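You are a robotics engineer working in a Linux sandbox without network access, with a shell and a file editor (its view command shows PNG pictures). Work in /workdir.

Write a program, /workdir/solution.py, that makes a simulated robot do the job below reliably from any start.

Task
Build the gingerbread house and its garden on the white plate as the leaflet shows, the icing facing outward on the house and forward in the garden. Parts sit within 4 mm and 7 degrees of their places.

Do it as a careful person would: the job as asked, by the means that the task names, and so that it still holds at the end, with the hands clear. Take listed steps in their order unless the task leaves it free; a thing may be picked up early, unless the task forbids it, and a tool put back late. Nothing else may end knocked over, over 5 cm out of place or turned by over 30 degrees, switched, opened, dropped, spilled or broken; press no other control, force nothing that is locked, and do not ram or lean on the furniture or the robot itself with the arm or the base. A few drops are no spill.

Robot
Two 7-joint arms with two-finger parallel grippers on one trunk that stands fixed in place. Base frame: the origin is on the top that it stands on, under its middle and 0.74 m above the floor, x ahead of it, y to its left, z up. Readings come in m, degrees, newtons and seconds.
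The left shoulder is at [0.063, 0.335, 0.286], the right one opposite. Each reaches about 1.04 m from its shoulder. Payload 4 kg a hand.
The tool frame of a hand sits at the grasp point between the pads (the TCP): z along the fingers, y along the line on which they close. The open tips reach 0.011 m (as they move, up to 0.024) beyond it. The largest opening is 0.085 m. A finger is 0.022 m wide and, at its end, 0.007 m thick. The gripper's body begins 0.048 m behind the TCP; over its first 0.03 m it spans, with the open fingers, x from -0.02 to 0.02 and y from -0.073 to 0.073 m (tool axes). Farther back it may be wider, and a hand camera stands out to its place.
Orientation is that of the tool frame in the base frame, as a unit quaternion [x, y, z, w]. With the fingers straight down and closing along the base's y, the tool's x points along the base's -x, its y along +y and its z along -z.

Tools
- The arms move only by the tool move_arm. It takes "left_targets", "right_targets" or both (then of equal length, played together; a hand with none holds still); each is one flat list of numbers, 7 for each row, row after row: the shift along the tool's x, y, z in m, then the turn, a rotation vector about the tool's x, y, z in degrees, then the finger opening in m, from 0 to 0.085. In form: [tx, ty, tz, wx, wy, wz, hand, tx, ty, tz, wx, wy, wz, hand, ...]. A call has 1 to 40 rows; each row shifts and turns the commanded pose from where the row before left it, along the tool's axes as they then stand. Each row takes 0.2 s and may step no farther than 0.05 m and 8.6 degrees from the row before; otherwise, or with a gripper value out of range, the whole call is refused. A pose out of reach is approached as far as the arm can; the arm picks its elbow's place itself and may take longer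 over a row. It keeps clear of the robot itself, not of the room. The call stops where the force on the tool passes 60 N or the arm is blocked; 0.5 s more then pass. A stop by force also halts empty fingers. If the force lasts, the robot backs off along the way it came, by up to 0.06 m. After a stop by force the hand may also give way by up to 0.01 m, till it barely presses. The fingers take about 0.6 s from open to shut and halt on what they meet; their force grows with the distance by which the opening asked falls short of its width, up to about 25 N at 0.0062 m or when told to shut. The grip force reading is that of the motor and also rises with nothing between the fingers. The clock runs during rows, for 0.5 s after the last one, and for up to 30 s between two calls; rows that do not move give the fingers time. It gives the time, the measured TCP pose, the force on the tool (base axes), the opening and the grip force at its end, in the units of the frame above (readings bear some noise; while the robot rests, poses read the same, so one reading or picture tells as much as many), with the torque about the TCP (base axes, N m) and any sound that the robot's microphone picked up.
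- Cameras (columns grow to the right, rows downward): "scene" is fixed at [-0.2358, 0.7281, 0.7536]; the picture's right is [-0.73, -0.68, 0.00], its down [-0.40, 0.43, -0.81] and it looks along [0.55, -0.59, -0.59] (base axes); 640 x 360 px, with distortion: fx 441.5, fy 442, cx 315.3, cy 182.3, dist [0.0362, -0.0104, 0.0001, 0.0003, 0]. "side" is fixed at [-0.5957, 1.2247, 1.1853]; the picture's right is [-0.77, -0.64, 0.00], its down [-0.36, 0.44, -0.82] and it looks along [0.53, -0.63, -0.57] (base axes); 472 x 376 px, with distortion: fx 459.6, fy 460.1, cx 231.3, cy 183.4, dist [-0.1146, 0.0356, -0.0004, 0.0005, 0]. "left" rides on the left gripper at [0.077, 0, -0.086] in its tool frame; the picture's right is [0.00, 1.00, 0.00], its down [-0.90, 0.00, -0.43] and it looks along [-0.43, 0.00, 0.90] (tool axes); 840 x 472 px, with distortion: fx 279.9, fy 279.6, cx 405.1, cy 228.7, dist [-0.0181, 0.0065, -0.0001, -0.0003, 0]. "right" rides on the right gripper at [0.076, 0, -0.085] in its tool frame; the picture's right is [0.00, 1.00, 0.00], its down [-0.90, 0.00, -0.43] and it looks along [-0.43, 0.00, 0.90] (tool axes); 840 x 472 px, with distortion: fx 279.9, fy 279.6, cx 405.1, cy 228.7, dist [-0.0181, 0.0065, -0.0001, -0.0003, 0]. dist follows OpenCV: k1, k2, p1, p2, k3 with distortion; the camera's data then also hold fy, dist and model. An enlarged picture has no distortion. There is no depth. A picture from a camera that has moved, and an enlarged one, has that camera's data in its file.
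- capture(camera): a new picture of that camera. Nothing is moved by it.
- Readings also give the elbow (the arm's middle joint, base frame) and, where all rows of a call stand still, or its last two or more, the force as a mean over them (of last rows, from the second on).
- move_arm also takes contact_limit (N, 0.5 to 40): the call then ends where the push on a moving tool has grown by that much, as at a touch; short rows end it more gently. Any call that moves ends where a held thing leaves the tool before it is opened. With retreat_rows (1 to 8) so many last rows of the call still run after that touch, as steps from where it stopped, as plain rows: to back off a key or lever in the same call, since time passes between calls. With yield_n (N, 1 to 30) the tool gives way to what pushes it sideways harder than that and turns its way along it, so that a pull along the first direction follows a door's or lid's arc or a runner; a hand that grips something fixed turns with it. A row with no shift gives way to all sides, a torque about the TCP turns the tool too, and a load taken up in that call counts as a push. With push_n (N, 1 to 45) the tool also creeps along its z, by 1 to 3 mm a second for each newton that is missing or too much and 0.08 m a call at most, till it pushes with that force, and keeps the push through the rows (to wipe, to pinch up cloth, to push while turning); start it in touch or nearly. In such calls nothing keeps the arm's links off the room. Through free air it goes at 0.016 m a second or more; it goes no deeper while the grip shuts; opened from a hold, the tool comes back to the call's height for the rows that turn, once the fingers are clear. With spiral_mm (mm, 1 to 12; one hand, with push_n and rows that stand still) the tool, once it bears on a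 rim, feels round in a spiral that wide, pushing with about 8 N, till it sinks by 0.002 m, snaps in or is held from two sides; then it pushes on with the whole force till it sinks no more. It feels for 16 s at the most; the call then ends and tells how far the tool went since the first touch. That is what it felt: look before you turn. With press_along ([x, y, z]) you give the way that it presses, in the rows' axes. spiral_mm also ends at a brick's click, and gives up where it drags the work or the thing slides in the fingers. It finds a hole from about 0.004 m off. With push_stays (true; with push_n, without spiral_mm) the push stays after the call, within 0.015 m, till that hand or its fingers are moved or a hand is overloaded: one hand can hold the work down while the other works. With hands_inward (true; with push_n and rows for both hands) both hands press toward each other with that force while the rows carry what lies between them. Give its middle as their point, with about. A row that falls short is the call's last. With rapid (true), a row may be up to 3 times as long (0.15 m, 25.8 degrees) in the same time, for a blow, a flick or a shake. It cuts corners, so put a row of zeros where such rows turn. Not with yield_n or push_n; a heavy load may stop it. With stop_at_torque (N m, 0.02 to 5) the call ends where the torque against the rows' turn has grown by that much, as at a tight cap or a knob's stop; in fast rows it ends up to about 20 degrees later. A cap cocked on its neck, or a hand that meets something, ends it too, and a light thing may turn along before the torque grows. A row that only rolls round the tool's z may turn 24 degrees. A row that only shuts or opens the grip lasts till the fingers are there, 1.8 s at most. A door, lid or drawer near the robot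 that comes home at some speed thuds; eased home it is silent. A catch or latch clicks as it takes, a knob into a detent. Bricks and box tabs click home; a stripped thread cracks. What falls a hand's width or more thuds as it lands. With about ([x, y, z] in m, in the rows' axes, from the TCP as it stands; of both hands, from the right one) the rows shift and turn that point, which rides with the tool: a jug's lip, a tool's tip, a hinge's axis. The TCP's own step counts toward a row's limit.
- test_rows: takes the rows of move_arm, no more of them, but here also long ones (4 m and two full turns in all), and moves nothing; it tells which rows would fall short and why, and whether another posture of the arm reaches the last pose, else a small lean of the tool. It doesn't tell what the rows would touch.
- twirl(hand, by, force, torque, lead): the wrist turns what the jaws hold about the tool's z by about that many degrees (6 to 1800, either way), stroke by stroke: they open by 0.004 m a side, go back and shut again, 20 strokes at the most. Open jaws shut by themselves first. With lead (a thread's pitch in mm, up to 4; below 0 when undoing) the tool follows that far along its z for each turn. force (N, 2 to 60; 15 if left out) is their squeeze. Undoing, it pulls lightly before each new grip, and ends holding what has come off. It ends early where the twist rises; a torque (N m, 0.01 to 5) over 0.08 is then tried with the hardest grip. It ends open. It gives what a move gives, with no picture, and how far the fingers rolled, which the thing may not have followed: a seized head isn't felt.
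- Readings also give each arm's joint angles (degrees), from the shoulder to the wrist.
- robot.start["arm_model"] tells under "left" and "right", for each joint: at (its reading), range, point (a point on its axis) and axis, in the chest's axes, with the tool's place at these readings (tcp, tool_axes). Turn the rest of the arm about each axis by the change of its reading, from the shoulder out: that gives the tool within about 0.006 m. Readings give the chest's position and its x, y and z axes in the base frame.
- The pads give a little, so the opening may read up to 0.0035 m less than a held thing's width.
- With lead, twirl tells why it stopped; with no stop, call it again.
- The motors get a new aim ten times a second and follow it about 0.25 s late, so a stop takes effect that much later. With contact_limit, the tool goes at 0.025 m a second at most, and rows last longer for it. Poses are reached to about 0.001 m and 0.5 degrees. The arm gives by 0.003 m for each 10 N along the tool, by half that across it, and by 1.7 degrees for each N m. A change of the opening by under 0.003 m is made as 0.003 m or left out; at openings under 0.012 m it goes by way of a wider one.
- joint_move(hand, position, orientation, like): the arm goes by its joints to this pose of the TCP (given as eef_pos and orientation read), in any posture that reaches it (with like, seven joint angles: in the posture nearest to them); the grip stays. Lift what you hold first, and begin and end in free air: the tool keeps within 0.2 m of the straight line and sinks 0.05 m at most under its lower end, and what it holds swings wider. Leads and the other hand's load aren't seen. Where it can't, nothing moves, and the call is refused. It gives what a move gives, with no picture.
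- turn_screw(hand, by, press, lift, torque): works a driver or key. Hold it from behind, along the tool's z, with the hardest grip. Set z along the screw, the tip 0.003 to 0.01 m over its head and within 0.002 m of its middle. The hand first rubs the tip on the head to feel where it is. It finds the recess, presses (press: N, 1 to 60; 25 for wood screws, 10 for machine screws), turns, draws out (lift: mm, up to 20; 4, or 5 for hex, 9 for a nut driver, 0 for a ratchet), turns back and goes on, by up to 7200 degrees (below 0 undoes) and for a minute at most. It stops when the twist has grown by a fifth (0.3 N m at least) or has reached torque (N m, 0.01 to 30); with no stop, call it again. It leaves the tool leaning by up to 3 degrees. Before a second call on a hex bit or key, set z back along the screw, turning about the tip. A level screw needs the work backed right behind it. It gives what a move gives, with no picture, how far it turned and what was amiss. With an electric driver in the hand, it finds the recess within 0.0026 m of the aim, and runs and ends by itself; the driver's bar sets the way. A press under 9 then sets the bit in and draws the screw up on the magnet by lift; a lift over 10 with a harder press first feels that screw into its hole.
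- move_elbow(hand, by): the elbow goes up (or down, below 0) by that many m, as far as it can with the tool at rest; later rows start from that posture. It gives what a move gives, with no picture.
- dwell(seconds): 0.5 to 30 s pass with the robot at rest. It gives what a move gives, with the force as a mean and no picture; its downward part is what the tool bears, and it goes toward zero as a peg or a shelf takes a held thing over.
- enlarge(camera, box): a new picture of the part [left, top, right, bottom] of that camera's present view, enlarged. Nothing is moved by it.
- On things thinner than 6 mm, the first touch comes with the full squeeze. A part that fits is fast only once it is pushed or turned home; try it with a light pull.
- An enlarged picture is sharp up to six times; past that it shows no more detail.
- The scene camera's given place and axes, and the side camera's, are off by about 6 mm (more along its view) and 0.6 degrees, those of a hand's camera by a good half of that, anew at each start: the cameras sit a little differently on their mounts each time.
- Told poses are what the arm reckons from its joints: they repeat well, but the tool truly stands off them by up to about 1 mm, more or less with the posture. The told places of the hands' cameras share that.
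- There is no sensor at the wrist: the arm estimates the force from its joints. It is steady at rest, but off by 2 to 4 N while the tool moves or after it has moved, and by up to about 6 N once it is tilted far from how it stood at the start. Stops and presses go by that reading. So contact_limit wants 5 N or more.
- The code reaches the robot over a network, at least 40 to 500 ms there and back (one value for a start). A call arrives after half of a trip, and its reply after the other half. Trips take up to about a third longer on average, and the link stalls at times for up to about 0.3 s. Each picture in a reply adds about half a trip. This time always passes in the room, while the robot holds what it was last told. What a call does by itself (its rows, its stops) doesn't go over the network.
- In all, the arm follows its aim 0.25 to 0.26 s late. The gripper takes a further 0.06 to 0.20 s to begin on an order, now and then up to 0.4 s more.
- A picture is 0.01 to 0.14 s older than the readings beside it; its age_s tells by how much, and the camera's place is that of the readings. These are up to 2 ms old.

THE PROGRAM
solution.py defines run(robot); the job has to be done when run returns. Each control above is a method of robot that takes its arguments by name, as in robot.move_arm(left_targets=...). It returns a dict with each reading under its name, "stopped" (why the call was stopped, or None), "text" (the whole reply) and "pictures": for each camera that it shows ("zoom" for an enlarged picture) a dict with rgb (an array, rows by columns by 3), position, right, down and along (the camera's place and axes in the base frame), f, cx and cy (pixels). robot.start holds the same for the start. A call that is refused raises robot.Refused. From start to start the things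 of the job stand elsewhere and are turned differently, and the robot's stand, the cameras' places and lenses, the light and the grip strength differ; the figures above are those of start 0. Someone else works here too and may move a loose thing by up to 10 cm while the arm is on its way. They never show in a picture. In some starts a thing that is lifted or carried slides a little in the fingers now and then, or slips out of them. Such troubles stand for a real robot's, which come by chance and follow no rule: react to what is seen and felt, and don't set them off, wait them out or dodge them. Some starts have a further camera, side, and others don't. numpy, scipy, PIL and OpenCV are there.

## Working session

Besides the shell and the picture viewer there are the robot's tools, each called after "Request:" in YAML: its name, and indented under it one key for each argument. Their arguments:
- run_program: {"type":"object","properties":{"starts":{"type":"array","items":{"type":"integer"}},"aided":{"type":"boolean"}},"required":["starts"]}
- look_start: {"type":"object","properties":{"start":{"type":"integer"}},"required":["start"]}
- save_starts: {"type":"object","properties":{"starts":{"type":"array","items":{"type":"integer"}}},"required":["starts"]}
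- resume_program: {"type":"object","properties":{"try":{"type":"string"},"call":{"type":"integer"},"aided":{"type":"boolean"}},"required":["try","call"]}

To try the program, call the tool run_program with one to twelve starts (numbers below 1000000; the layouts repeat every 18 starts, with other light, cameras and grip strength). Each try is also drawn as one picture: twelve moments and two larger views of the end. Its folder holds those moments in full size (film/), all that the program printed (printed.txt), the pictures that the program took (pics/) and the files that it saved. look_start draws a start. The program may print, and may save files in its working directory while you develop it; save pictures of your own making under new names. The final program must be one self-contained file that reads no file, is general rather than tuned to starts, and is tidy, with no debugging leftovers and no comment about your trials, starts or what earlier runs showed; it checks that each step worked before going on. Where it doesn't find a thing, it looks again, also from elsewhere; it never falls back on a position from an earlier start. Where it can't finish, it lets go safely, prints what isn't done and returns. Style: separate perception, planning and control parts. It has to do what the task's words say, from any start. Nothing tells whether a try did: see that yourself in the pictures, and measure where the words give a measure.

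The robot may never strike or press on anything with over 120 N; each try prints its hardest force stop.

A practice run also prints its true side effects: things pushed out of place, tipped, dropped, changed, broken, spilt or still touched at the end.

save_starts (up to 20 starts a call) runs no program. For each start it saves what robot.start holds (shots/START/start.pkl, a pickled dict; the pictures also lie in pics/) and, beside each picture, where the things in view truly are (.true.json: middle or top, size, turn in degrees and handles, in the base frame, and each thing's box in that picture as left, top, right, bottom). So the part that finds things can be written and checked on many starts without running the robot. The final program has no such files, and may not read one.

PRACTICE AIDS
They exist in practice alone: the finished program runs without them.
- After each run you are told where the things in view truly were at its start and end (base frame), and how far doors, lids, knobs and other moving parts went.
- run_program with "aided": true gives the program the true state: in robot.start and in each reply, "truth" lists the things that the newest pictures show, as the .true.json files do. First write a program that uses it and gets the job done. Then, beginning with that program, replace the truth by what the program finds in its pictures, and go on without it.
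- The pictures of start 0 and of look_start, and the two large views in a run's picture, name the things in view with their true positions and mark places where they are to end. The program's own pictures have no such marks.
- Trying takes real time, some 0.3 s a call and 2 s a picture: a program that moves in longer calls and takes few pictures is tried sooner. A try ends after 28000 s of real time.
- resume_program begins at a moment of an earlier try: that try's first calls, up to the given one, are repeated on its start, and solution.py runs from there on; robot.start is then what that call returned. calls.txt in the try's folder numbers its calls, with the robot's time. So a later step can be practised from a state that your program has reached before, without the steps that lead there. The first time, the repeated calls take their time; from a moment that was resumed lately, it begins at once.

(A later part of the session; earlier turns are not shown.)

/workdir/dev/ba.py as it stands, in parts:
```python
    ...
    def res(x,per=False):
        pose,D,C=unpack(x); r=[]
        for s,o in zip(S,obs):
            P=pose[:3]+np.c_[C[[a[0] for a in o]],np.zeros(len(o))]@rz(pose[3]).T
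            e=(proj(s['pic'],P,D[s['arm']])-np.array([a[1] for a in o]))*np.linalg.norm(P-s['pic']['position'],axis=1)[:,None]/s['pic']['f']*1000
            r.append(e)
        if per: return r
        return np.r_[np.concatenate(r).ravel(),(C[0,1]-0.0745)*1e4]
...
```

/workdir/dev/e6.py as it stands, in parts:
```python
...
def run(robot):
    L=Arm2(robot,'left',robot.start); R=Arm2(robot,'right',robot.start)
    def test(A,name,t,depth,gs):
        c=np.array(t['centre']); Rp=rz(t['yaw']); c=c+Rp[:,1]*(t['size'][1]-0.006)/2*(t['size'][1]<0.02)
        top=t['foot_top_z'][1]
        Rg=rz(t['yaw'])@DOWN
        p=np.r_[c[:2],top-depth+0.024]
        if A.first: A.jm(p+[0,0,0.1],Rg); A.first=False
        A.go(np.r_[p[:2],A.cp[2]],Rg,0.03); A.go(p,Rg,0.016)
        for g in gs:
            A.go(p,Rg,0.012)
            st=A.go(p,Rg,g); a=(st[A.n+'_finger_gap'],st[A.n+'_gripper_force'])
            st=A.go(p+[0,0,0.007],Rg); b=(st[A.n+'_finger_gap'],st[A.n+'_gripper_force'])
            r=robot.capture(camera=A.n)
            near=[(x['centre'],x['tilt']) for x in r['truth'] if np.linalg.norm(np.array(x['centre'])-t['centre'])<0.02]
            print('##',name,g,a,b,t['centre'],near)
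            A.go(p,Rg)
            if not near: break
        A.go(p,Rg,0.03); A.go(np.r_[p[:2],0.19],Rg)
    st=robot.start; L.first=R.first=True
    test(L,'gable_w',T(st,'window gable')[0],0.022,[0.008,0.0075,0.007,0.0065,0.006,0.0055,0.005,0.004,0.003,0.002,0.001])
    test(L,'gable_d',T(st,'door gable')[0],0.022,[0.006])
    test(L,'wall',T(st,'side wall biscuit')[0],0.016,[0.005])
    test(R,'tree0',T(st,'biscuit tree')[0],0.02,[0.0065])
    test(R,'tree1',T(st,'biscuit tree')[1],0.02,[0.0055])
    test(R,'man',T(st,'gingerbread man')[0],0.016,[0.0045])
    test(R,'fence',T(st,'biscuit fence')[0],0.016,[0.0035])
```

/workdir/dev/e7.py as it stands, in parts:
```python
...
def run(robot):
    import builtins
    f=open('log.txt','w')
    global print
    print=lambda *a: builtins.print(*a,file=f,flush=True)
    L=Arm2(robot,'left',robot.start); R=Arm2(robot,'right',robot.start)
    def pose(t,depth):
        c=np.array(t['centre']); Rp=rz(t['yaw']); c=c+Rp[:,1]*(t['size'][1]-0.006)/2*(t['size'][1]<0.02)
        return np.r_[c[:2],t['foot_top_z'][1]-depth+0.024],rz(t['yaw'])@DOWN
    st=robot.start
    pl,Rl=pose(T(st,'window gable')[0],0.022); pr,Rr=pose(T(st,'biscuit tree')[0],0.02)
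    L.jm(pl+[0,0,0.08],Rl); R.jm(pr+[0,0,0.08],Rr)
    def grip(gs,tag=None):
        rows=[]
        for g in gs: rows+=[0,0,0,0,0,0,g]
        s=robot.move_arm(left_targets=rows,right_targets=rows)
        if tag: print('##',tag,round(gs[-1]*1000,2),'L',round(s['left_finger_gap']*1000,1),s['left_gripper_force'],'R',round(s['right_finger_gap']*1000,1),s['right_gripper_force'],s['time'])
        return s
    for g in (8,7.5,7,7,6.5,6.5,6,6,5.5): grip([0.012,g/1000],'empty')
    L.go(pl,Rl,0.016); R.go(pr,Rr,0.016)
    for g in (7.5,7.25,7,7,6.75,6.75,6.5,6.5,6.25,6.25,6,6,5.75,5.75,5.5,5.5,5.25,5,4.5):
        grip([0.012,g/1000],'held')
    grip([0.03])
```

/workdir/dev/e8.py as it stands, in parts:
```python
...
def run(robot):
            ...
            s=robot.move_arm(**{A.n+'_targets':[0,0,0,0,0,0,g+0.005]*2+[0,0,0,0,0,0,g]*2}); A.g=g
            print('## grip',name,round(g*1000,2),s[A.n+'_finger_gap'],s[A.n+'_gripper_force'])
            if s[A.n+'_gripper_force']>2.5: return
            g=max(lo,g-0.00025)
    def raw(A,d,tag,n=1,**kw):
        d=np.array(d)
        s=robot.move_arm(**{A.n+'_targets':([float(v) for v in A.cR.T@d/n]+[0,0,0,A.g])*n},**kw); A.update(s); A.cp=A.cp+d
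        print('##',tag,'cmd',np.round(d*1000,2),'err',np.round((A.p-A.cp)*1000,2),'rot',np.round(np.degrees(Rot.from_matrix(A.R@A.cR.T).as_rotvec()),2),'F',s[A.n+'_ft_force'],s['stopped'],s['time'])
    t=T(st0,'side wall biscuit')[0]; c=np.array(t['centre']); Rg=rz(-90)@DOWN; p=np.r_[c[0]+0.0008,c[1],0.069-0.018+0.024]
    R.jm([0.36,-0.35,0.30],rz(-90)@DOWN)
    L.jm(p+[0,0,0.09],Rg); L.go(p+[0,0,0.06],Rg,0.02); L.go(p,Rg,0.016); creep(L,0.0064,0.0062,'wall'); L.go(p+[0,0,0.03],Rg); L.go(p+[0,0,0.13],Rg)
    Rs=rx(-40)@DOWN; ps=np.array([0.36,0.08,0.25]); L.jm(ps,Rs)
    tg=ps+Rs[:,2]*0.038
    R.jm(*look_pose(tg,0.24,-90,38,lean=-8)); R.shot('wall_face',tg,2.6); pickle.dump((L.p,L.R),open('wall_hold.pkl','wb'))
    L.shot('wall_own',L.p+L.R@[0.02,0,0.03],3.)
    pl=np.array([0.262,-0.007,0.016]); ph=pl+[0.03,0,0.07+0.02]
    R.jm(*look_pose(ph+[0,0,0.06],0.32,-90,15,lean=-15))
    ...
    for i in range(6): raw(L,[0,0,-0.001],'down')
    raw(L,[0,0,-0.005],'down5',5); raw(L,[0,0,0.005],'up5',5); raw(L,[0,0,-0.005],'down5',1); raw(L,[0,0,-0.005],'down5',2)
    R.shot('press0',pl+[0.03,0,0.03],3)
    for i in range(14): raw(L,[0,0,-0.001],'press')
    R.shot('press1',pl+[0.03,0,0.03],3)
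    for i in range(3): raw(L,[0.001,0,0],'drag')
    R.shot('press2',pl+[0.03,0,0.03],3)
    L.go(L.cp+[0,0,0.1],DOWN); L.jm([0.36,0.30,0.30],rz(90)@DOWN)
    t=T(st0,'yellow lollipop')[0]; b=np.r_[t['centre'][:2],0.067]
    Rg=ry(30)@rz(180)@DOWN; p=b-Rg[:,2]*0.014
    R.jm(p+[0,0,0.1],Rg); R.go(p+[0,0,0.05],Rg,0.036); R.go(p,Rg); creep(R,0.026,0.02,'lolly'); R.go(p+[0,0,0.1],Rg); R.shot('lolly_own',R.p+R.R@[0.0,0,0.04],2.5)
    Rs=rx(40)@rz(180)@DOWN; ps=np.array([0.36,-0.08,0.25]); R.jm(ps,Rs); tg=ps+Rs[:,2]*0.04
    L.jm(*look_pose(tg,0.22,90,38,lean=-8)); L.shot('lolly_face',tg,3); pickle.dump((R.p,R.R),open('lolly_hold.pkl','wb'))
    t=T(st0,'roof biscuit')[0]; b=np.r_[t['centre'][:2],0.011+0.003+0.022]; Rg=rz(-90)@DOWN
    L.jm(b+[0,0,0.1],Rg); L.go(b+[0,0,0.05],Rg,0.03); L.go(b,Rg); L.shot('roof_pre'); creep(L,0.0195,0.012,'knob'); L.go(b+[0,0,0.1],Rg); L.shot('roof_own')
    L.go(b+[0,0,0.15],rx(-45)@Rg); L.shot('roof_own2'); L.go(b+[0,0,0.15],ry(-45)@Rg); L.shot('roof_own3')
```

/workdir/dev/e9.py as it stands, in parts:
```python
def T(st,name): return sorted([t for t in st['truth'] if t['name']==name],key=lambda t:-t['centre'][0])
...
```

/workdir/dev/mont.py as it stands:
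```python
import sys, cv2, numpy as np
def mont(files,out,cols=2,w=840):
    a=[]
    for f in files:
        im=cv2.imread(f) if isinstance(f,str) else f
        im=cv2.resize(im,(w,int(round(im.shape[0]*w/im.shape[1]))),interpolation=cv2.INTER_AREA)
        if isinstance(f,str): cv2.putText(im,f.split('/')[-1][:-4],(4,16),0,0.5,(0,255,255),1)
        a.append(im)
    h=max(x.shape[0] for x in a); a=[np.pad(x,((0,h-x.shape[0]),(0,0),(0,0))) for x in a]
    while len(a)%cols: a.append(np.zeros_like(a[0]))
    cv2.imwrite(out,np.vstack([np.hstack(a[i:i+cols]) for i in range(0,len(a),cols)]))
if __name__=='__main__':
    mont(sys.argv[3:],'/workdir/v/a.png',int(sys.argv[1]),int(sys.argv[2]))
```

View /workdir/v/a.png

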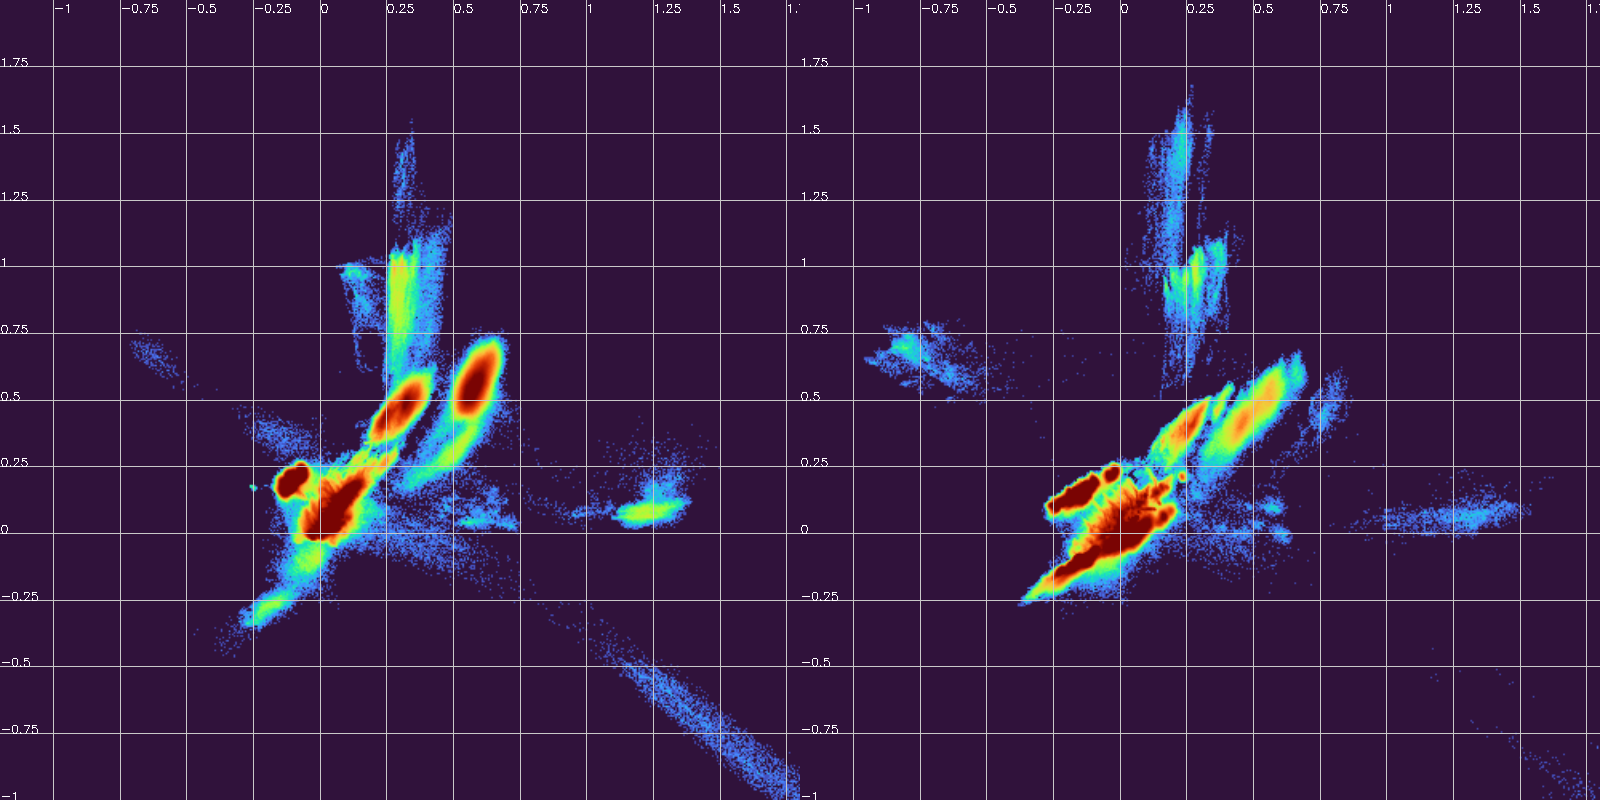

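```bash
mkdir -p /workdir/src; cd /workdir/src; cat > s1_geometry.py <<'E'
"""Builds the gingerbread house and its garden on the white plate, as the leaflet shows.

One arm carries each part while the other watches it from the side. The part is measured against
the plate in both hand cameras, lowered into its place by feel, released and then checked.

Sections: geometry, the kit, perception, planning, control, the job.
Lengths are in metres, poses are 4 x 4 matrices and angles are in degrees unless noted.
"""
import itertools
from dataclasses import dataclass

import cv2
import numpy as np
from scipy.spatial import cKDTree
from scipy.spatial.transform import Rotation

MM = 0.001


# ==================================================================================================
# Geometry
# ==================================================================================================

def make_pose(rotation, position):
    pose = np.eye(4)
    pose[:3, :3] = rotation
    pose[:3, 3] = position
    return pose


def shift(x=0.0, y=0.0, z=0.0):
    return make_pose(np.eye(3), (x, y, z))


def turn(axis, degrees):
    return make_pose(Rotation.from_euler(axis, degrees, degrees=True).as_matrix(), 0.0)


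def nudge(step):
    """The pose given by a shift and a rotation vector in radians."""
    return make_pose(Rotation.from_rotvec(step[3:6]).as_matrix(), step[:3])


def step_of(pose):
    return np.r_[pose[:3, 3], Rotation.from_matrix(pose[:3, :3]).as_rotvec()]


def inverse(pose):
    return np.linalg.inv(pose)


def transform(pose, points):
    return np.asarray(points) @ pose[:3, :3].T + pose[:3, 3]


def unit(vectors):
    return vectors / (np.linalg.norm(vectors, axis=-1, keepdims=True) + 1e-12)


def dot(a, b):
    return np.sum(a * b, axis=-1)


def angle_between(a, b):
    return np.degrees(np.arccos(np.clip(dot(unit(a), unit(b)), -1.0, 1.0)))


def direction(azimuth, elevation):
    az, el = np.radians(azimuth), np.radians(elevation)
    return np.array([np.cos(el) * np.cos(az), np.cos(el) * np.sin(az), np.sin(el)])


def grid(*axes):
    return np.stack(np.meshgrid(*axes, indexing="ij"), -1).reshape(-1, len(axes))


def span(low, high, pitch):
    """Values from low to high that lie at most a pitch apart."""
    return np.linspace(low, high, int(np.ceil((high - low) / pitch - 1e-6)) + 1)


def ramp(values, low, high):
    return np.clip((values - low) / (high - low), 0.0, 1.0)


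def as_balls(points, radius):
    """Bodies are handled as rows of balls: x, y, z and radius."""
    points = np.reshape(points, (-1, 3))
    return np.column_stack([points, np.broadcast_to(radius, len(points))])


def move_balls(pose, balls):
    return as_balls(transform(pose, balls[:, :3]), balls[:, 3])


def join_balls(groups):
    return np.vstack([np.zeros((0, 4)), *groups])


def hidden(points, eye, balls):
    """Which points have one of the balls between themselves and the eye."""
    rays, centres = points - eye, balls[:, :3] - eye
    along = unit(rays) @ centres.T
    nearest = np.clip(along, 0.0, np.linalg.norm(rays, axis=1)[:, None])
    return np.any(dot(centres, centres) - 2 * along * nearest + nearest ** 2 < balls[:, 3] ** 2, axis=1)


E
cat > s2_kit.py <<'E'
# ==================================================================================================
# The kit: its shapes and the leaflet's plan
# ==================================================================================================

THICKNESS = 6.6 * MM
SKIN = THICKNESS / 2
TRAY_FLOOR = 5.0 * MM
HOLDER_HEIGHT = 12.0 * MM
PLATE_TOP = 16.0 * MM
SLOT_DEPTH = 11.5 * MM
BALL_RADIUS = 11.7 * MM
BALL_HEIGHT = 61.5 * MM
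KNOB_HEIGHT = 16.0 * MM


def mirrored(right_half):
    """A counter-clockwise outline from its right half, given in millimetres from the bottom up."""
    left_half = [(-x, z) for x, z in reversed(right_half) if x > 0]
    return np.array(list(right_half) + left_half) * MM


def arc(x, z, radius, first, last):
    return [(x + radius * np.cos(a), z + radius * np.sin(a)) for a in np.radians(span(first, last, 15))]


def disc(radius):
    return np.array(arc(0, 0, radius, 0, 360)[:-1]) * MM


def rectangle(length, width):
    return mirrored([(length / 2, -width / 2), (length / 2, width / 2)])


def walk(outline, pitch):
    """Points along an outline that keep off its corners, with their outward normals."""
    points, normals = [], []
    for first, last in zip(outline, np.roll(outline, -1, axis=0)):
        count = max(1, int(np.linalg.norm(last - first) / pitch))
        points += [first + (last - first) * (i + 0.5) / count for i in range(count)]
        normals += [unit(np.array([last[1] - first[1], first[0] - last[0]]))] * count
    return np.array(points), np.array(normals)


def sight_normals(points, tangents, outward, eye):
    """Normals of the planes through the eye and an edge, pointing to the edge's outer side."""
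    normals = unit(np.cross(tangents, points - eye))
    return normals * np.sign(dot(normals, outward))[:, None]


class Prism:
    """An outline in the x-z plane of its frame, extruded evenly along y."""
    CELL = 0.25 * MM

    def __init__(self, outline, depth, colour, frame=np.eye(4)):
        self.half, self.colour, self.frame = depth / 2, colour, frame
        self.corners = np.insert(outline, 1, 0.0, axis=1)
        self.sides = unit(np.roll(self.corners, -1, axis=0) - self.corners)
        self.rim, self.rim_normals = (np.insert(a, 1, 0.0, axis=1) for a in walk(outline, 2 * MM))
        self.origin = outline.min(0) - 2 * self.CELL
        cells = (outline - self.origin) / self.CELL
        mask = np.zeros(np.ceil(cells.max(0)[::-1]).astype(int) + 3, np.uint8)
        cv2.fillPoly(mask, [np.round(cells * 16).astype(np.int32)], 1, shift=4)
        self.inset = cv2.distanceTransform(mask, cv2.DIST_L2, 3) * self.CELL

    def contains(self, points, margin=0.0):
        local = transform(inverse(self.frame), points)
        cell = np.round((local[..., ::2] - self.origin) / self.CELL).astype(int)
        cell = np.clip(cell, 0, np.array(self.inset.shape[::-1]) - 1)
        return (self.inset[cell[..., 1], cell[..., 0]] > margin) & (np.abs(local[..., 1]) < self.half)

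    def face(self, margin, pitch=3 * MM):
        """Points of the middle plane that keep a margin from the outline."""
        low, high = self.corners.min(0), self.corners.max(0)
        points = transform(self.frame, grid(span(low[0], high[0], pitch), [0.0], span(low[2], high[2], pitch)))
        return points[self.contains(points, margin)]

    def balls(self):
        radius = self.inset.max()
        if radius < self.half:
            ends = self.half - radius
            return as_balls(transform(self.frame, grid([0.0], span(-ends, ends, 3 * MM), [0.0])), radius)
        border = transform(self.frame, (self.rim - self.half * self.rim_normals)[::2])
        return as_balls(np.vstack([self.face(self.half + MM, 4.5 * MM), border]), self.half)

    def contour(self, eye):
        """Points of the edges between a seen and an unseen face, with their sight normals."""
        eye, y_axis = transform(inverse(self.frame), eye), np.array([0.0, 1.0, 0.0])
        points, tangents, outward = [], [], []
        side_seen = dot(eye - self.rim, self.rim_normals) > 0
        for sign in (-1, 1):
            face_seen = sign * eye[1] > self.half
            normals = self.rim_normals[side_seen != face_seen]
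            points.append(self.rim[side_seen != face_seen] + sign * self.half * y_axis)
            tangents.append(np.cross(normals, y_axis))
            outward.append(normals if face_seen else np.tile(sign * y_axis, (len(normals), 1)))
        seen = dot(eye - self.corners, np.cross(y_axis, self.sides)) > 0
        before = np.roll(self.sides, 1, axis=0)
        convex = np.cross(before, self.sides)[:, 1] < 0
        across = span(MM - self.half, self.half - MM, 1.6 * MM)[:, None] * y_axis
        for i in np.flatnonzero(convex & (seen != np.roll(seen, 1))):
            points.append(self.corners[i] + across)
            tangents.append(np.tile(y_axis, (len(across), 1)))
            outward.append(np.tile(before[i] - self.sides[i], (len(across), 1)))
        points = np.vstack(points)
        normals = sight_normals(points, np.vstack(tangents), np.vstack(outward), eye)
        return transform(self.frame, points), normals @ self.frame[:3, :3].T


class Ball:
    def __init__(self, centre, radius, colour):
        self.centre, self.radius, self.colour = np.array(centre), radius, colour

    def contains(self, points):
        return np.linalg.norm(points - self.centre, axis=-1) < self.radius

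    def balls(self):
        return as_balls(self.centre, self.radius)

    def contour(self, eye):
        sine = self.radius / np.linalg.norm(eye - self.centre)
        axes = np.linalg.svd((eye - self.centre)[None])[2][1:]
        around = np.array(arc(0, 0, 1, 0, 360)[:-1] + arc(0, 0, 1, 7.5, 352.5)) @ axes
        normals = sine * unit(eye - self.centre) + np.sqrt(1 - sine ** 2) * around
        return self.centre + self.radius * normals, normals


class Shape:
    """A part in its own frame: x along it, z up from its foot, the icing toward -y."""

    def __init__(self, name, *solids, foot=0.0):
        self.name, self.solids, self.foot = name, solids, foot
        self.balls = join_balls(solid.balls() for solid in solids)
        self.centre = (self.balls[:, :3].min(0) + self.balls[:, :3].max(0)) / 2

    def contains(self, points):
        return np.any([solid.contains(points) for solid in self.solids], axis=0)

    def contours(self, eye):
        """For each colour, the points of the silhouette and their sight normals."""
        reach = np.geomspace(0.7, 90, 22) * MM
        for solid in self.solids:
            points, normals = solid.contour(eye)
            beside = points + 0.7 * MM * normals
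            rays = beside[:, None] + np.r_[-reach, reach][:, None] * unit(eye - beside)[:, None]
            free = ~self.contains(rays).any(1)
            yield solid.colour, points[free], normals[free]


class Plate:
    """The building plate: its origin is the middle of its top, and its front is toward -y."""
    name = "plate"
    HALF = np.array([125.0, 100.0]) * MM
    SLOTS = [(0, 74.5, 100.7, 7.3), (0, -18.5, 100.7, 7.3), (-46.5, 28, 7.6, 69), (46.5, 28, 7.6, 69),
             (-96, 50, 21, 7.6), (96, 50, 21, 7.6), (-73, -78, 57, 7.6), (73, -78, 57, 7.6), (0, -78, 31, 7.6)]
    HOLES = [(-98, -20), (98, -20)]

    def __init__(self):
        cuts = [rectangle(w, h) + np.array([x, y]) * MM for x, y, w, h in self.SLOTS]
        cuts += [disc(3.25)[::2] + np.array(hole) * MM for hole in self.HOLES]
        points, normals = walk(mirrored([self.HALF * [1, -1] / MM, self.HALF / MM]), 3 * MM)
        straight = (self.HALF - np.abs(points)).max(1) > 22 * MM
        edges = [(points[straight], normals[straight])] + [walk(cut[::-1], 2 * MM) for cut in cuts]
        self.rim, self.rim_normals = (np.insert(np.vstack(a), 2, 0.0, axis=1) for a in zip(*edges))
        self.centre = np.zeros(3)

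    def contours(self, eye):
        yield "white", self.rim, sight_normals(self.rim, np.cross(self.rim_normals, [0, 0, 1]), self.rim_normals, eye)


def biscuit(name, right_half):
    return Shape(name, Prism(mirrored(right_half), THICKNESS, "biscuit"), foot=right_half[0][0] * MM)


def lollipop(colour):
    stick = Prism(disc(2.75), 52 * MM, "stick", shift(z=26 * MM) @ turn("x", 90))
    return Shape(colour + " lollipop", Ball((0, 0, BALL_HEIGHT), BALL_RADIUS, colour), stick)


GABLE_OUTLINE = [(50, 0), (50, 66), (35, 81), (40, 86), (40, 88.8), (32.5, 96.3), (30, 96), (25, 91), (0, 116)]
PLATE = Plate()
WINDOW_GABLE = biscuit("window gable", GABLE_OUTLINE)
DOOR_GABLE = biscuit("door gable", GABLE_OUTLINE)
WALL = biscuit("side wall", [(34, 0), (34, 11.5), (42, 11.5), (42, 64)])
TREE = biscuit("tree", [(10, 0), (10, 22), (24, 22), (11, 40), (19, 40), (7, 57), (13.5, 57), (0, 76)])
MAN = biscuit("gingerbread man", [(15, 0), (15, 13), (14.7, 17), (9, 33), (9, 37), *arc(17, 43, 6, -90, 90),
                                  (9, 49), (9, 51), (6.2, 51), *arc(0, 59.5, 10.5, -45, 75), (0, 70)])
FENCE = biscuit("fence", [(28, 0), (28, 11.5), (36, 11.5), (36, 34.5), (28.8, 41), (21.6, 34.5), (14.4, 41),
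                          (7.2, 34.5), (0, 41)])
ROOF = Shape("roof", Prism(rectangle(128, 82), THICKNESS, "biscuit"),
             Prism(disc(8.5), KNOB_HEIGHT, "red", shift(y=-SKIN - KNOB_HEIGHT / 2)))
CANDY = Shape("candy stick", Prism(disc(5.5), 110 * MM, "striped", turn("z", 90)))
RED_LOLLIPOP, YELLOW_LOLLIPOP = lollipop("red"), lollipop("yellow")
UPRIGHT_BISCUITS = (WINDOW_GABLE, DOOR_GABLE, WALL, TREE, MAN, FENCE)
LOLLIPOPS = (RED_LOLLIPOP, YELLOW_LOLLIPOP)


@dataclass(eq=False)
class Place:
    """Where a part belongs in the plate's frame, the way out of there and how deep it engages."""
    shape: Shape
    pose: np.ndarray
    way_out: np.ndarray
    depth: float


def slot(shape, x, y, yaw=0):
    return Place(shape, shift(x * MM, y * MM, -SLOT_DEPTH) @ turn("z", yaw), direction(0, 90), SLOT_DEPTH)


def roof_side(yaw):
    frame = shift(y=28 * MM, z=-SLOT_DEPTH) @ turn("z", yaw)
    pose = frame @ shift(y=-30 * MM, z=86 * MM) @ turn("x", -45) @ shift(y=-SKIN)
    return Place(ROOF, pose, -pose[:3, 1], 9.5 * MM)


RIDGE = Place(CANDY, shift(y=28 * MM, z=121.8 * MM - SLOT_DEPTH) @ turn("z", 90), direction(0, 90), 4 * MM)
LEAFLET = [
    [slot(WINDOW_GABLE, 0, 74.5, 180)],
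    [slot(WALL, -46.5, 28, -90), slot(WALL, 46.5, 28, 90)],
    [slot(DOOR_GABLE, 0, -18.5)],
    [roof_side(-90), roof_side(90)],
    [RIDGE],
    [slot(TREE, -96, 50), slot(TREE, 96, 50)],
    [slot(YELLOW_LOLLIPOP, 98, -20), slot(RED_LOLLIPOP, -98, -20)],
    [slot(FENCE, -73, -78), slot(FENCE, 73, -78), slot(MAN, 0, -78)],
]


@dataclass(eq=False)
class Part:
    """A part that has been seen, with its pose in the base frame."""
    shape: Shape
    pose: np.ndarray

    @property
    def centre(self):
        return transform(self.pose, self.shape.centre)

    @property
    def balls(self):
        return move_balls(self.pose, self.shape.balls)


E
cat > s3_perception.py <<'E'
# ==================================================================================================
# Perception
# ==================================================================================================

NO_BALLS = np.zeros((0, 4))


def leeway(x, y, z, roll, pitch, yaw):
    """How far a pose may be off, from millimetres and degrees."""
    return np.r_[np.array([x, y, z]) * MM, np.radians([roll, pitch, yaw])] + 1e-7


class View:
    """An undistorted picture with its camera's pose and the known bodies that block its sight."""

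    def __init__(self, picture, correction=np.eye(4), blockers=NO_BALLS):
        u, _, v = np.linalg.svd(np.column_stack([picture["right"], picture["down"], picture["along"]]))
        self.told = make_pose(u @ v, picture["position"])
        self.pose = self.told @ correction
        self.f, self.middle = picture["f"], np.array([picture["cx"], picture["cy"]])
        self.rgb = np.asarray(picture["rgb"], np.float32)
        self.blockers = blockers
        self.maps = colour_maps(self.rgb)

    @property
    def eye(self):
        return self.pose[:3, 3]

    def project(self, points):
        local = transform(inverse(self.pose), points)
        return self.f * local[..., :2] / np.maximum(local[..., 2:], 1e-3) + self.middle

    def pixel_size(self, points):
        return np.maximum(dot(points - self.eye, self.pose[:3, 2]), 0.01) / self.f

    def sample(self, image, points):
        """The image's values at a table of points; not a number outside the picture."""
        pixels = self.project(points).astype(np.float32)
        return cv2.remap(image, pixels, None, cv2.INTER_LINEAR, borderValue=(np.nan,) * 4)

    def shows(self, points, blockers=NO_BALLS):
        pixels = self.project(points)
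        inside = np.all((pixels > 4) & (pixels < np.array(self.rgb.shape[1::-1]) - 5), axis=1)
        return inside & ~hidden(points, self.eye, join_balls([self.blockers, blockers]))


def colour_maps(rgb):
    """How much each pixel looks like each of the kit's colours, whatever the brightness."""
    smooth = cv2.GaussianBlur(rgb, (0, 0), 0.8)
    red, green, blue = np.moveaxis(np.log(np.maximum(smooth - 0.6 * np.percentile(smooth, 0.3), 0) + 6), 2, 0)
    a, b = red - green, green - blue
    maps = {
        "brown": ramp(a, 0.25, 0.4) * ramp(b, 0.1, 0.22) * ramp(b - a, 0.35, 0.2) * ramp(a - b, 0.7, 0.5),
        "red": ramp(a - b, 0.4, 0.7) * ramp(b, -0.35, -0.2),
        "yellow": ramp(b - a, 0.35, 0.6) * ramp(a, -0.15, 0.0),
        "green": ramp(-a, 0.3, 0.5) * ramp(b, 0.2, 0.4),
        "white": smooth.min(2),
    }
    maps["biscuit"] = np.maximum(maps["brown"], maps["green"])
    pale = ramp(np.hypot(a, b), 0.3, 0.15)
    surroundings = cv2.medianBlur(maps["white"].astype(np.uint8), 41) + 1.0
    maps["pale"] = (pale * ramp(maps["white"] / surroundings, 1.1, 1.3)).astype(np.float32)
    maps["striped"] = np.maximum(maps["red"], maps["pale"])
    maps["striped"] = cv2.morphologyEx(maps["striped"], cv2.MORPH_CLOSE, np.ones((3, 3)))
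    filled = np.max([maps[name] for name in ("biscuit", "red", "yellow")], axis=0)
    maps["solid"] = cv2.morphologyEx(filled, cv2.MORPH_CLOSE, np.ones((5, 5)))
    return maps


# ---- Fitting a shape to the edges in pictures ----

@dataclass
class Edges:
    """Silhouette points of a shape in one view, and how far out along their normals the edges lie."""
    points: np.ndarray
    normals: np.ndarray
    offsets: np.ndarray
    pixel: np.ndarray
    expected: int

    def matches(self):
        return int(np.sum(np.abs(self.offsets) < 0.35 * MM + self.pixel))


def step_strength(view, colour, ladder):
    """For each rung of each ladder of points, how clearly the colour ends there."""
    def either_side(values):
        return (values[:, :-6] + values[:, 1:-5]) / 2, (values[:, 5:-1] + values[:, 6:]) / 2

    if colour == "stick":
        inner, outer = either_side(np.log(view.sample(view.rgb, ladder) + 10))
        change = np.abs(inner - outer).max(2)
        return 0.35 * np.sqrt(change / 0.06) * ramp(np.ptp(inner, axis=2), 0.35, 0.25)
    inner, outer = either_side(view.sample(view.maps[colour], ladder))
    if colour == "white":
        return 1.6 * (inner - outer) / (np.fmax.reduce(inner, axis=1, keepdims=True) + 1)
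    return inner - outer


def find_edges(view, colour, points, normals, reach):
    """Offsets along the normals at which the colour ends; not a number where it doesn't."""
    pixel = view.pixel_size(points)
    rungs = int(np.clip(np.ceil(reach / np.median(pixel)), 2, 80))
    steps = np.arange(-rungs - 4, rungs + 5)
    ladder = points[:, None] + (steps * pixel[:, None])[..., None] * normals[:, None]
    strength = np.nan_to_num(step_strength(view, colour, ladder))
    best = np.argmax(strength - 0.3 * np.abs(steps[3:-3]) / rungs * strength.max(1, keepdims=True), axis=1)
    rows = np.arange(len(points))
    found = strength[rows, best] > 0.35
    offsets = steps[3:-3][best].astype(float)
    for _ in range(2):
        rgb = view.sample(view.rgb, points[:, None] + ((offsets[:, None] + np.arange(-4, 5)) * pixel[:, None])[..., None] * normals[:, None])
        inner, outer = rgb[:, :2].mean(1), rgb[:, -2:].mean(1)
        share = dot(rgb[:, 2:-2] - outer[:, None], (inner - outer)[:, None]) / (dot(inner - outer, inner - outer)[:, None] + 1)
        offsets += np.nan_to_num(np.clip(share, 0, 1).sum(1) - 2.5)
    return np.where(found, offsets * pixel, np.nan)


def trace(view, shape, pose, reach, blockers=NO_BALLS):
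    points, normals, offsets = [np.zeros((0, 3))], [np.zeros((0, 3))], [np.zeros(0)]
    for colour, local_points, local_normals in shape.contours(transform(inverse(pose), view.eye)):
        where, outward = transform(pose, local_points), local_normals @ pose[:3, :3].T
        seen = view.shows(where, blockers)
        if seen.any():
            points.append(where[seen])
            normals.append(outward[seen])
            offsets.append(find_edges(view, colour, where[seen], outward[seen], reach))
    points, normals, offsets = map(np.concatenate, (points, normals, offsets))
    found = np.isfinite(offsets)
    return Edges(points[found], normals[found], offsets[found], view.pixel_size(points[found]), len(points))


def levers(edges, frame):
    """How the edges move along their normals for a small step expressed in a frame."""
    axes = frame[:3, :3]
    return np.hstack([edges.normals @ axes, np.cross(edges.points - frame[:3, 3], edges.normals) @ axes])


def robust_step(traces, jacobians, so_far, spread, reach):
    """The step that best explains the offsets, given a prior; each view's edges may swell a little."""
    pixel = np.concatenate([edges.pixel for edges in traces])
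    offsets = np.concatenate([edges.offsets for edges in traces]) / pixel
    swell = np.repeat(np.eye(len(traces)), [len(edges.pixel) for edges in traces], axis=0)
    design = np.hstack([np.vstack(jacobians) / pixel[:, None], swell])
    stiffness = np.r_[spread, np.full(len(traces), 0.2)] ** -2.0
    pull = -stiffness * np.r_[so_far, np.zeros(len(traces))]
    step = np.zeros(design.shape[1])
    for tolerance in (0.8, 0.5, 0.3, 0.2):
        scale = np.maximum(tolerance * reach / pixel, 0.6)
        weighted = design.T / (1 + ((offsets - design @ step) / scale) ** 2) ** 2
        step = np.linalg.solve(weighted @ design + np.diag(stiffness), weighted @ offsets + pull)
    return step[:len(spread)]


def narrowing(reach):
    return np.r_[reach, np.geomspace(reach, 0.8 * MM, 2 + int(np.log2(reach / (0.8 * MM)) * 1.3))]


@dataclass
class Fit:
    pose: np.ndarray
    matches: np.ndarray
    expected: np.ndarray

    @property
    def quality(self):
        return self.matches.sum() / max(self.expected.sum(), 20)


def fit(shape, guess, views, spread, reach, frame=None, blockers=NO_BALLS):
    """Fits a shape's pose to the views. The spread is about the frame: by default level, at its centre."""
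    frame = shift(*transform(guess, shape.centre)) if frame is None else frame
    local, step = inverse(frame) @ guess, np.zeros(6)
    for window in narrowing(reach):
        traces = [trace(view, shape, frame @ nudge(step) @ local, window, blockers) for view in views]
        step += robust_step(traces, [levers(edges, frame @ shift(*step[:3])) for edges in traces], step, spread, window)
    return Fit(frame @ nudge(step) @ local, np.array([edges.matches() for edges in traces]),
               np.array([edges.expected for edges in traces]))


def calibrate(views, plate):
    """The correction of a hand camera's mount and the plate's pose, from that camera's views of it."""
    spread, step = np.r_[leeway(20, 20, 1.5, 0.1, 0.1, 10), leeway(4, 4, 4, 0.5, 0.5, 0.5)], np.zeros(12)
    for window in np.r_[narrowing(8 * MM), 0.8 * MM]:
        pose = plate @ nudge(step)
        traces = [trace(view, PLATE, pose, window) for view in views]
        jacobians = [np.hstack([levers(edges, pose), -levers(edges, view.pose)]) for edges, view in zip(traces, views)]
        step += robust_step(traces, jacobians, step, spread, window)
        for view in views:
            view.pose = view.told @ nudge(step[6:])
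    return nudge(step[6:]), Fit(plate @ nudge(step), np.array([edges.matches() for edges in traces]),
                                np.array([edges.expected for edges in traces]))


E
cat > ../dev/lib.py <<'E'
import glob, pickle, sys, time, os
_d=os.path.dirname(os.path.abspath(__file__))+'/../src/'
for _f in sorted(glob.glob(_d+'s[0-9]*.py')): exec(compile(open(_f).read(),_f,'exec'))
np.set_printoptions(suppress=True,precision=2,linewidth=170)
def load(f): return pickle.load(open(f,'rb'))
DATA=sorted(glob.glob('/workdir/runs/01[12]_*'))
def truth(d,name): return [t for t in load(d+'/overw.pkl')['truth'] if t['name']==name]
def draw(view,items,scale=1,reach=0.001,blockers=None):
    im=cv2.resize(view.rgb.astype(np.uint8)[...,::-1],None,fx=scale,fy=scale,interpolation=cv2.INTER_CUBIC).copy()
    px=lambda P:np.round(((view.project(P)+.5)*scale-.5)*16).astype(int)
    for shape,pose in items:
        for c,p,n in shape.contours(transform(inverse(pose),view.eye)):
            if len(p):
                for u in px(transform(pose,p)): cv2.circle(im,tuple(int(v) for v in np.clip(u,-1e6,1e6)),12,(255,0,255),-1,cv2.LINE_AA,4)
        e=trace(view,shape,pose,reach,NO_BALLS if blockers is None else blockers)
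        for u in px(e.points+e.offsets[:,None]*e.normals): cv2.circle(im,tuple(int(v) for v in u),12,(255,255,0),-1,cv2.LINE_AA,4)
    return im
sys.path.insert(0,'/workdir/dev')
from mont import mont
def yaw_of(T): return np.degrees(np.arctan2(T[1,0],T[0,0]))
E
cd ..; cat > dev/t1.py <<'E'
from lib import *
out={}
for d in DATA:
    t=truth(d,'building plate')[0]; g=shift(t['centre'][0]+.003,t['centre'][1]-.002,PLATE_TOP)@turn('z',t['yaw']+1)
    for arm in ('left','right'):
        t0=time.time()
        vs=[View(load(f'{d}/cal_{arm}{i}.pkl')['pic']) for i in range(3)]
        c,f=calibrate(vs,g); out[d,arm]=(c,f.pose)
        es=[trace(v,PLATE,f.pose,.001) for v in vs]
        per=[step_of(inverse(f.pose)@fit(PLATE,f.pose,[v],leeway(5,5,.01,.001,.001,2),.001).pose) for v in vs]
        print(d[-7:],arm[0],(f.pose[:3,3]-t['centre'])*1e3,'%.2f'%((yaw_of(f.pose)-t['yaw']+180)%360-180),'mount',c[:3,3]*1e3,np.degrees(step_of(c)[3:]),'q%.2f'%f.quality,'swell',np.array([np.median(e.offsets) for e in es])*1e3,'per %.2f %.2f'%(np.abs(np.array(per)[:,:2]).max()*1e3,np.degrees(np.abs(np.array(per)[:,5]).max())),'%.1fs'%(time.time()-t0))
pickle.dump(out,open('/workdir/dev/cal.pkl','wb'))
E
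cd dev; python3 t1.py
```

```text
start18 l [-0.28  0.54  8.23] -0.53 mount [ 1.81 -2.28  0.9 ] [0.36 0.3  0.09] q1.00 swell [0.04 0.02 0.08] per 0.01 0.02 0.2s
start18 r [-0.7  -0.37  5.66] -0.79 mount [ 0.03 -1.78  2.29] [0.16 0.24 0.62] q1.00 swell [0.14 0.17 0.15] per 0.03 0.02 0.3s
start19 l [0.26 0.11 7.57] -0.07 mount [-1.95  0.35 -5.13] [ 0.31 -0.2   0.11] q1.00 swell [0.23 0.2  0.24] per 0.01 0.00 0.2s
start19 r [-2.05  0.46  8.39] -0.58 mount [ 1.83 -0.53  3.38] [-0.26 -0.49  0.41] q1.00 swell [0.16 0.15 0.19] per 0.06 0.01 0.2s
start20 l [-0.12 -0.33  7.08] 0.38 mount [-1.08 -3.37 -2.98] [ 0.02  0.59 -0.58] q1.00 swell [0.14 0.08 0.09] per 0.06 0.02 0.2s
start20 r [ 0.63 -0.08  9.49] -0.50 mount [ 3.91  3.83 -1.93] [-0.13  0.03  0.14] q1.00 swell [0.22 0.19 0.27] per 0.07 0.03 0.2s
start22 l [0.29 0.23 6.62] -0.78 mount [ 2.07 -1.65 -1.72] [-0.21  0.01  0.38] q1.00 swell [0.15 0.1  0.13] per 0.04 0.03 0.2s
start22 r [-0.67 -0.37  7.21] 0.58 mount [-3.12  0.63  1.4 ] [ 0.12  0.4  -0.33] q1.00 swell [0.05 0.06 0.04] per 0.09 0.02 0.2s
start23 l [-0.01 -0.69  8.91] 1.15 mount [-4.28  2.07 -6.22] [-0.2   0.52 -0.67] q1.00 swell [0.2  0.15 0.16] per 0.10 0.01 0.2s
start23 r [ 2.21 -0.24  6.9 ] 0.74 mount [ 1.5  -0.98 -0.92] [-0.09  0.19 -0.51] q1.00 swell [0.27 0.23 0.29] per 0.08 0.01 0.2s
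start24 l [-0.12  0.04  7.15] 0.19 mount [-1.07 -1.54  1.95] [-0.2   0.26 -0.45] q0.99 swell [0.14 0.1  0.08] per 0.02 0.00 0.2s
start24 r [-0.27 -1.07  9.69] -1.08 mount [4.28 1.18 3.49] [ 0.08 -0.51  0.38] q1.00 swell [0.11 0.06 0.17] per 0.12 0.01 0.2s
start25 l [-1.4   0.22  8.77] -1.02 mount [-1.3  -0.56  6.66] [ 0.01 -0.78  0.62] q1.00 swell [0.15 0.11 0.12] per 0.07 0.04 0.2s
start25 r [-1.   -0.62  4.76] -1.52 mount [ 6.97  1.88 -0.42] [ 0.1  -1.06  1.19] q1.00 swell [0.05 0.07 0.1 ] per 0.14 0.05 0.2s
start26 l [0.2  0.01 8.77] 0.83 mount [-3.59  0.25 -3.86] [ 0.39  0.33 -0.44] q1.00 swell [0.06 0.04 0.06] per 0.09 0.02 0.2s
start26 r [-0.3  -0.39 11.57] 0.12 mount [ 0.8   2.38 -3.43] [-0.28 -0.04 -0.08] q1.00 swell [0.12 0.06 0.14] per 0.11 0.02 0.2s
_start3 l [ 0.7  -0.63  8.56] -1.02 mount [-1.84  1.18  5.22] [-0.   -0.46  0.55] q0.99 swell [0.21 0.2  0.22] per 0.04 0.02 0.2s
_start3 r [-0.53 -0.45  8.52] -1.53 mount [3.13 3.69 5.1 ] [-0.3  -0.9   0.77] q1.00 swell [0.24 0.25 0.29] per 0.14 0.03 0.2s
start27 l [-0.58 -0.51  9.67] -0.51 mount [ 3.96 -0.56 -2.41] [0.19 0.26 0.29] q1.00 swell [ 0.03 -0.    0.06] per 0.01 0.02 0.2s
start27 r [-0.52 -1.62  6.28] -1.05 mount [ 6.    1.91 -0.02] [-0.08 -1.21  1.04] q1.00 swell [0.09 0.09 0.27] per 0.26 0.03 0.2s
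start28 l [-0.57  0.13  7.85] -0.97 mount [ 1.8  -1.62 -7.78] [ 0.3  -0.45  0.71] q1.00 swell [0.17 0.14 0.19] per 0.09 0.04 0.2s
start28 r [-1.69 -0.2   8.55] -0.17 mount [ 1.05  3.25 -1.28] [-0.   -0.05  0.14] q1.00 swell [0.05 0.03 0.06] per 0.04 0.01 0.2s
start29 l [0.72 0.49 9.98] 0.01 mount [ 2.82  0.74 -4.85] [ 0.06 -0.04  0.27] q1.00 swell [0.11 0.12 0.11] per 0.02 0.03 0.2s
start29 r [0.45 0.94 7.59] 0.41 mount [-3.28 -2.09  5.71] [-0.14  0.37 -0.04] q1.00 swell [0.04 0.03 0.01] per 0.08 0.01 0.2s
start30 l [ 1.14 -0.24  7.73] -0.36 mount [-4.6   0.07  0.5 ] [-0.08  0.29  0.12] q1.00 swell [0.07 0.04 0.03] per 0.02 0.02 0.2s
start30 r [0.36 1.   7.05] 0.49 mount [-3.5   1.78 -2.9 ] [-0.01  0.7  -1.  ] q1.00 swell [0.12 0.07 0.08] per 0.10 0.01 0.2s
start31 l [-1.1   0.75  8.7 ] -0.22 mount [ 2.73  3.37 -6.66] [ 0.42 -0.73  0.84] q1.00 swell [0.24 0.23 0.27] per 0.08 0.02 0.2s
start31 r [-0.26  0.74  6.4 ] -0.86 mount [-1.32 -5.53  5.88] [-0.26 -0.91  0.41] q1.00 swell [0.27 0.23 0.28] per 0.03 0.02 0.2s
start32 l [0.52 0.38 6.7 ] -0.23 mount [-0.07  0.67  6.61] [ 0.41 -0.25  0.16] q1.00 swell [0.16 0.15 0.14] per 0.04 0.02 0.2s
start32 r [ 0.02 -0.78  8.53] -0.78 mount [  0.71   3.19 -12.22] [ 0.59 -0.25  0.84] q1.00 swell [0.1  0.09 0.1 ] per 0.14 0.01 0.2s
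start33 l [ 0.76 -0.64  6.77] 1.27 mount [-0.92 -2.56  5.17] [-0.18  1.15 -1.05] q1.00 swell [0.26 0.22 0.25] per 0.11 0.02 0.2s
start33 r [-0.03  1.17  5.87] 0.61 mount [-4.91 -0.67 -0.59] [-0.14  0.34 -0.33] q1.00 swell [0.19 0.21 0.24] per 0.15 0.01 0.2s
start34 l [ 0.82 -0.03  8.39] 1.02 mount [-1.36 -0.72 -1.54] [-0.02  0.76 -0.66] q1.00 swell [0.07 0.01 0.03] per 0.17 0.01 0.2s
start34 r [-0.86  1.17  8.1 ] -0.38 mount [ 0.51  1.85 -1.22] [ 0.17 -0.01 -0.01] q1.00 swell [0.19 0.18 0.21] per 0.02 0.01 0.2s
start35 l [ 0.42 -0.17  8.  ] -1.10 mount [-0.62  3.42 -4.37] [ 0.02 -0.22  0.45] q1.00 swell [0.23 0.17 0.28] per 0.03 0.01 0.2s
start35 r [-0.55 -0.49  7.64] -1.59 mount [1.27 1.67 8.11] [ 0.27 -0.65  0.73] q1.00 swell [0.06 0.07 0.11] per 0.08 0.01 0.2s
```

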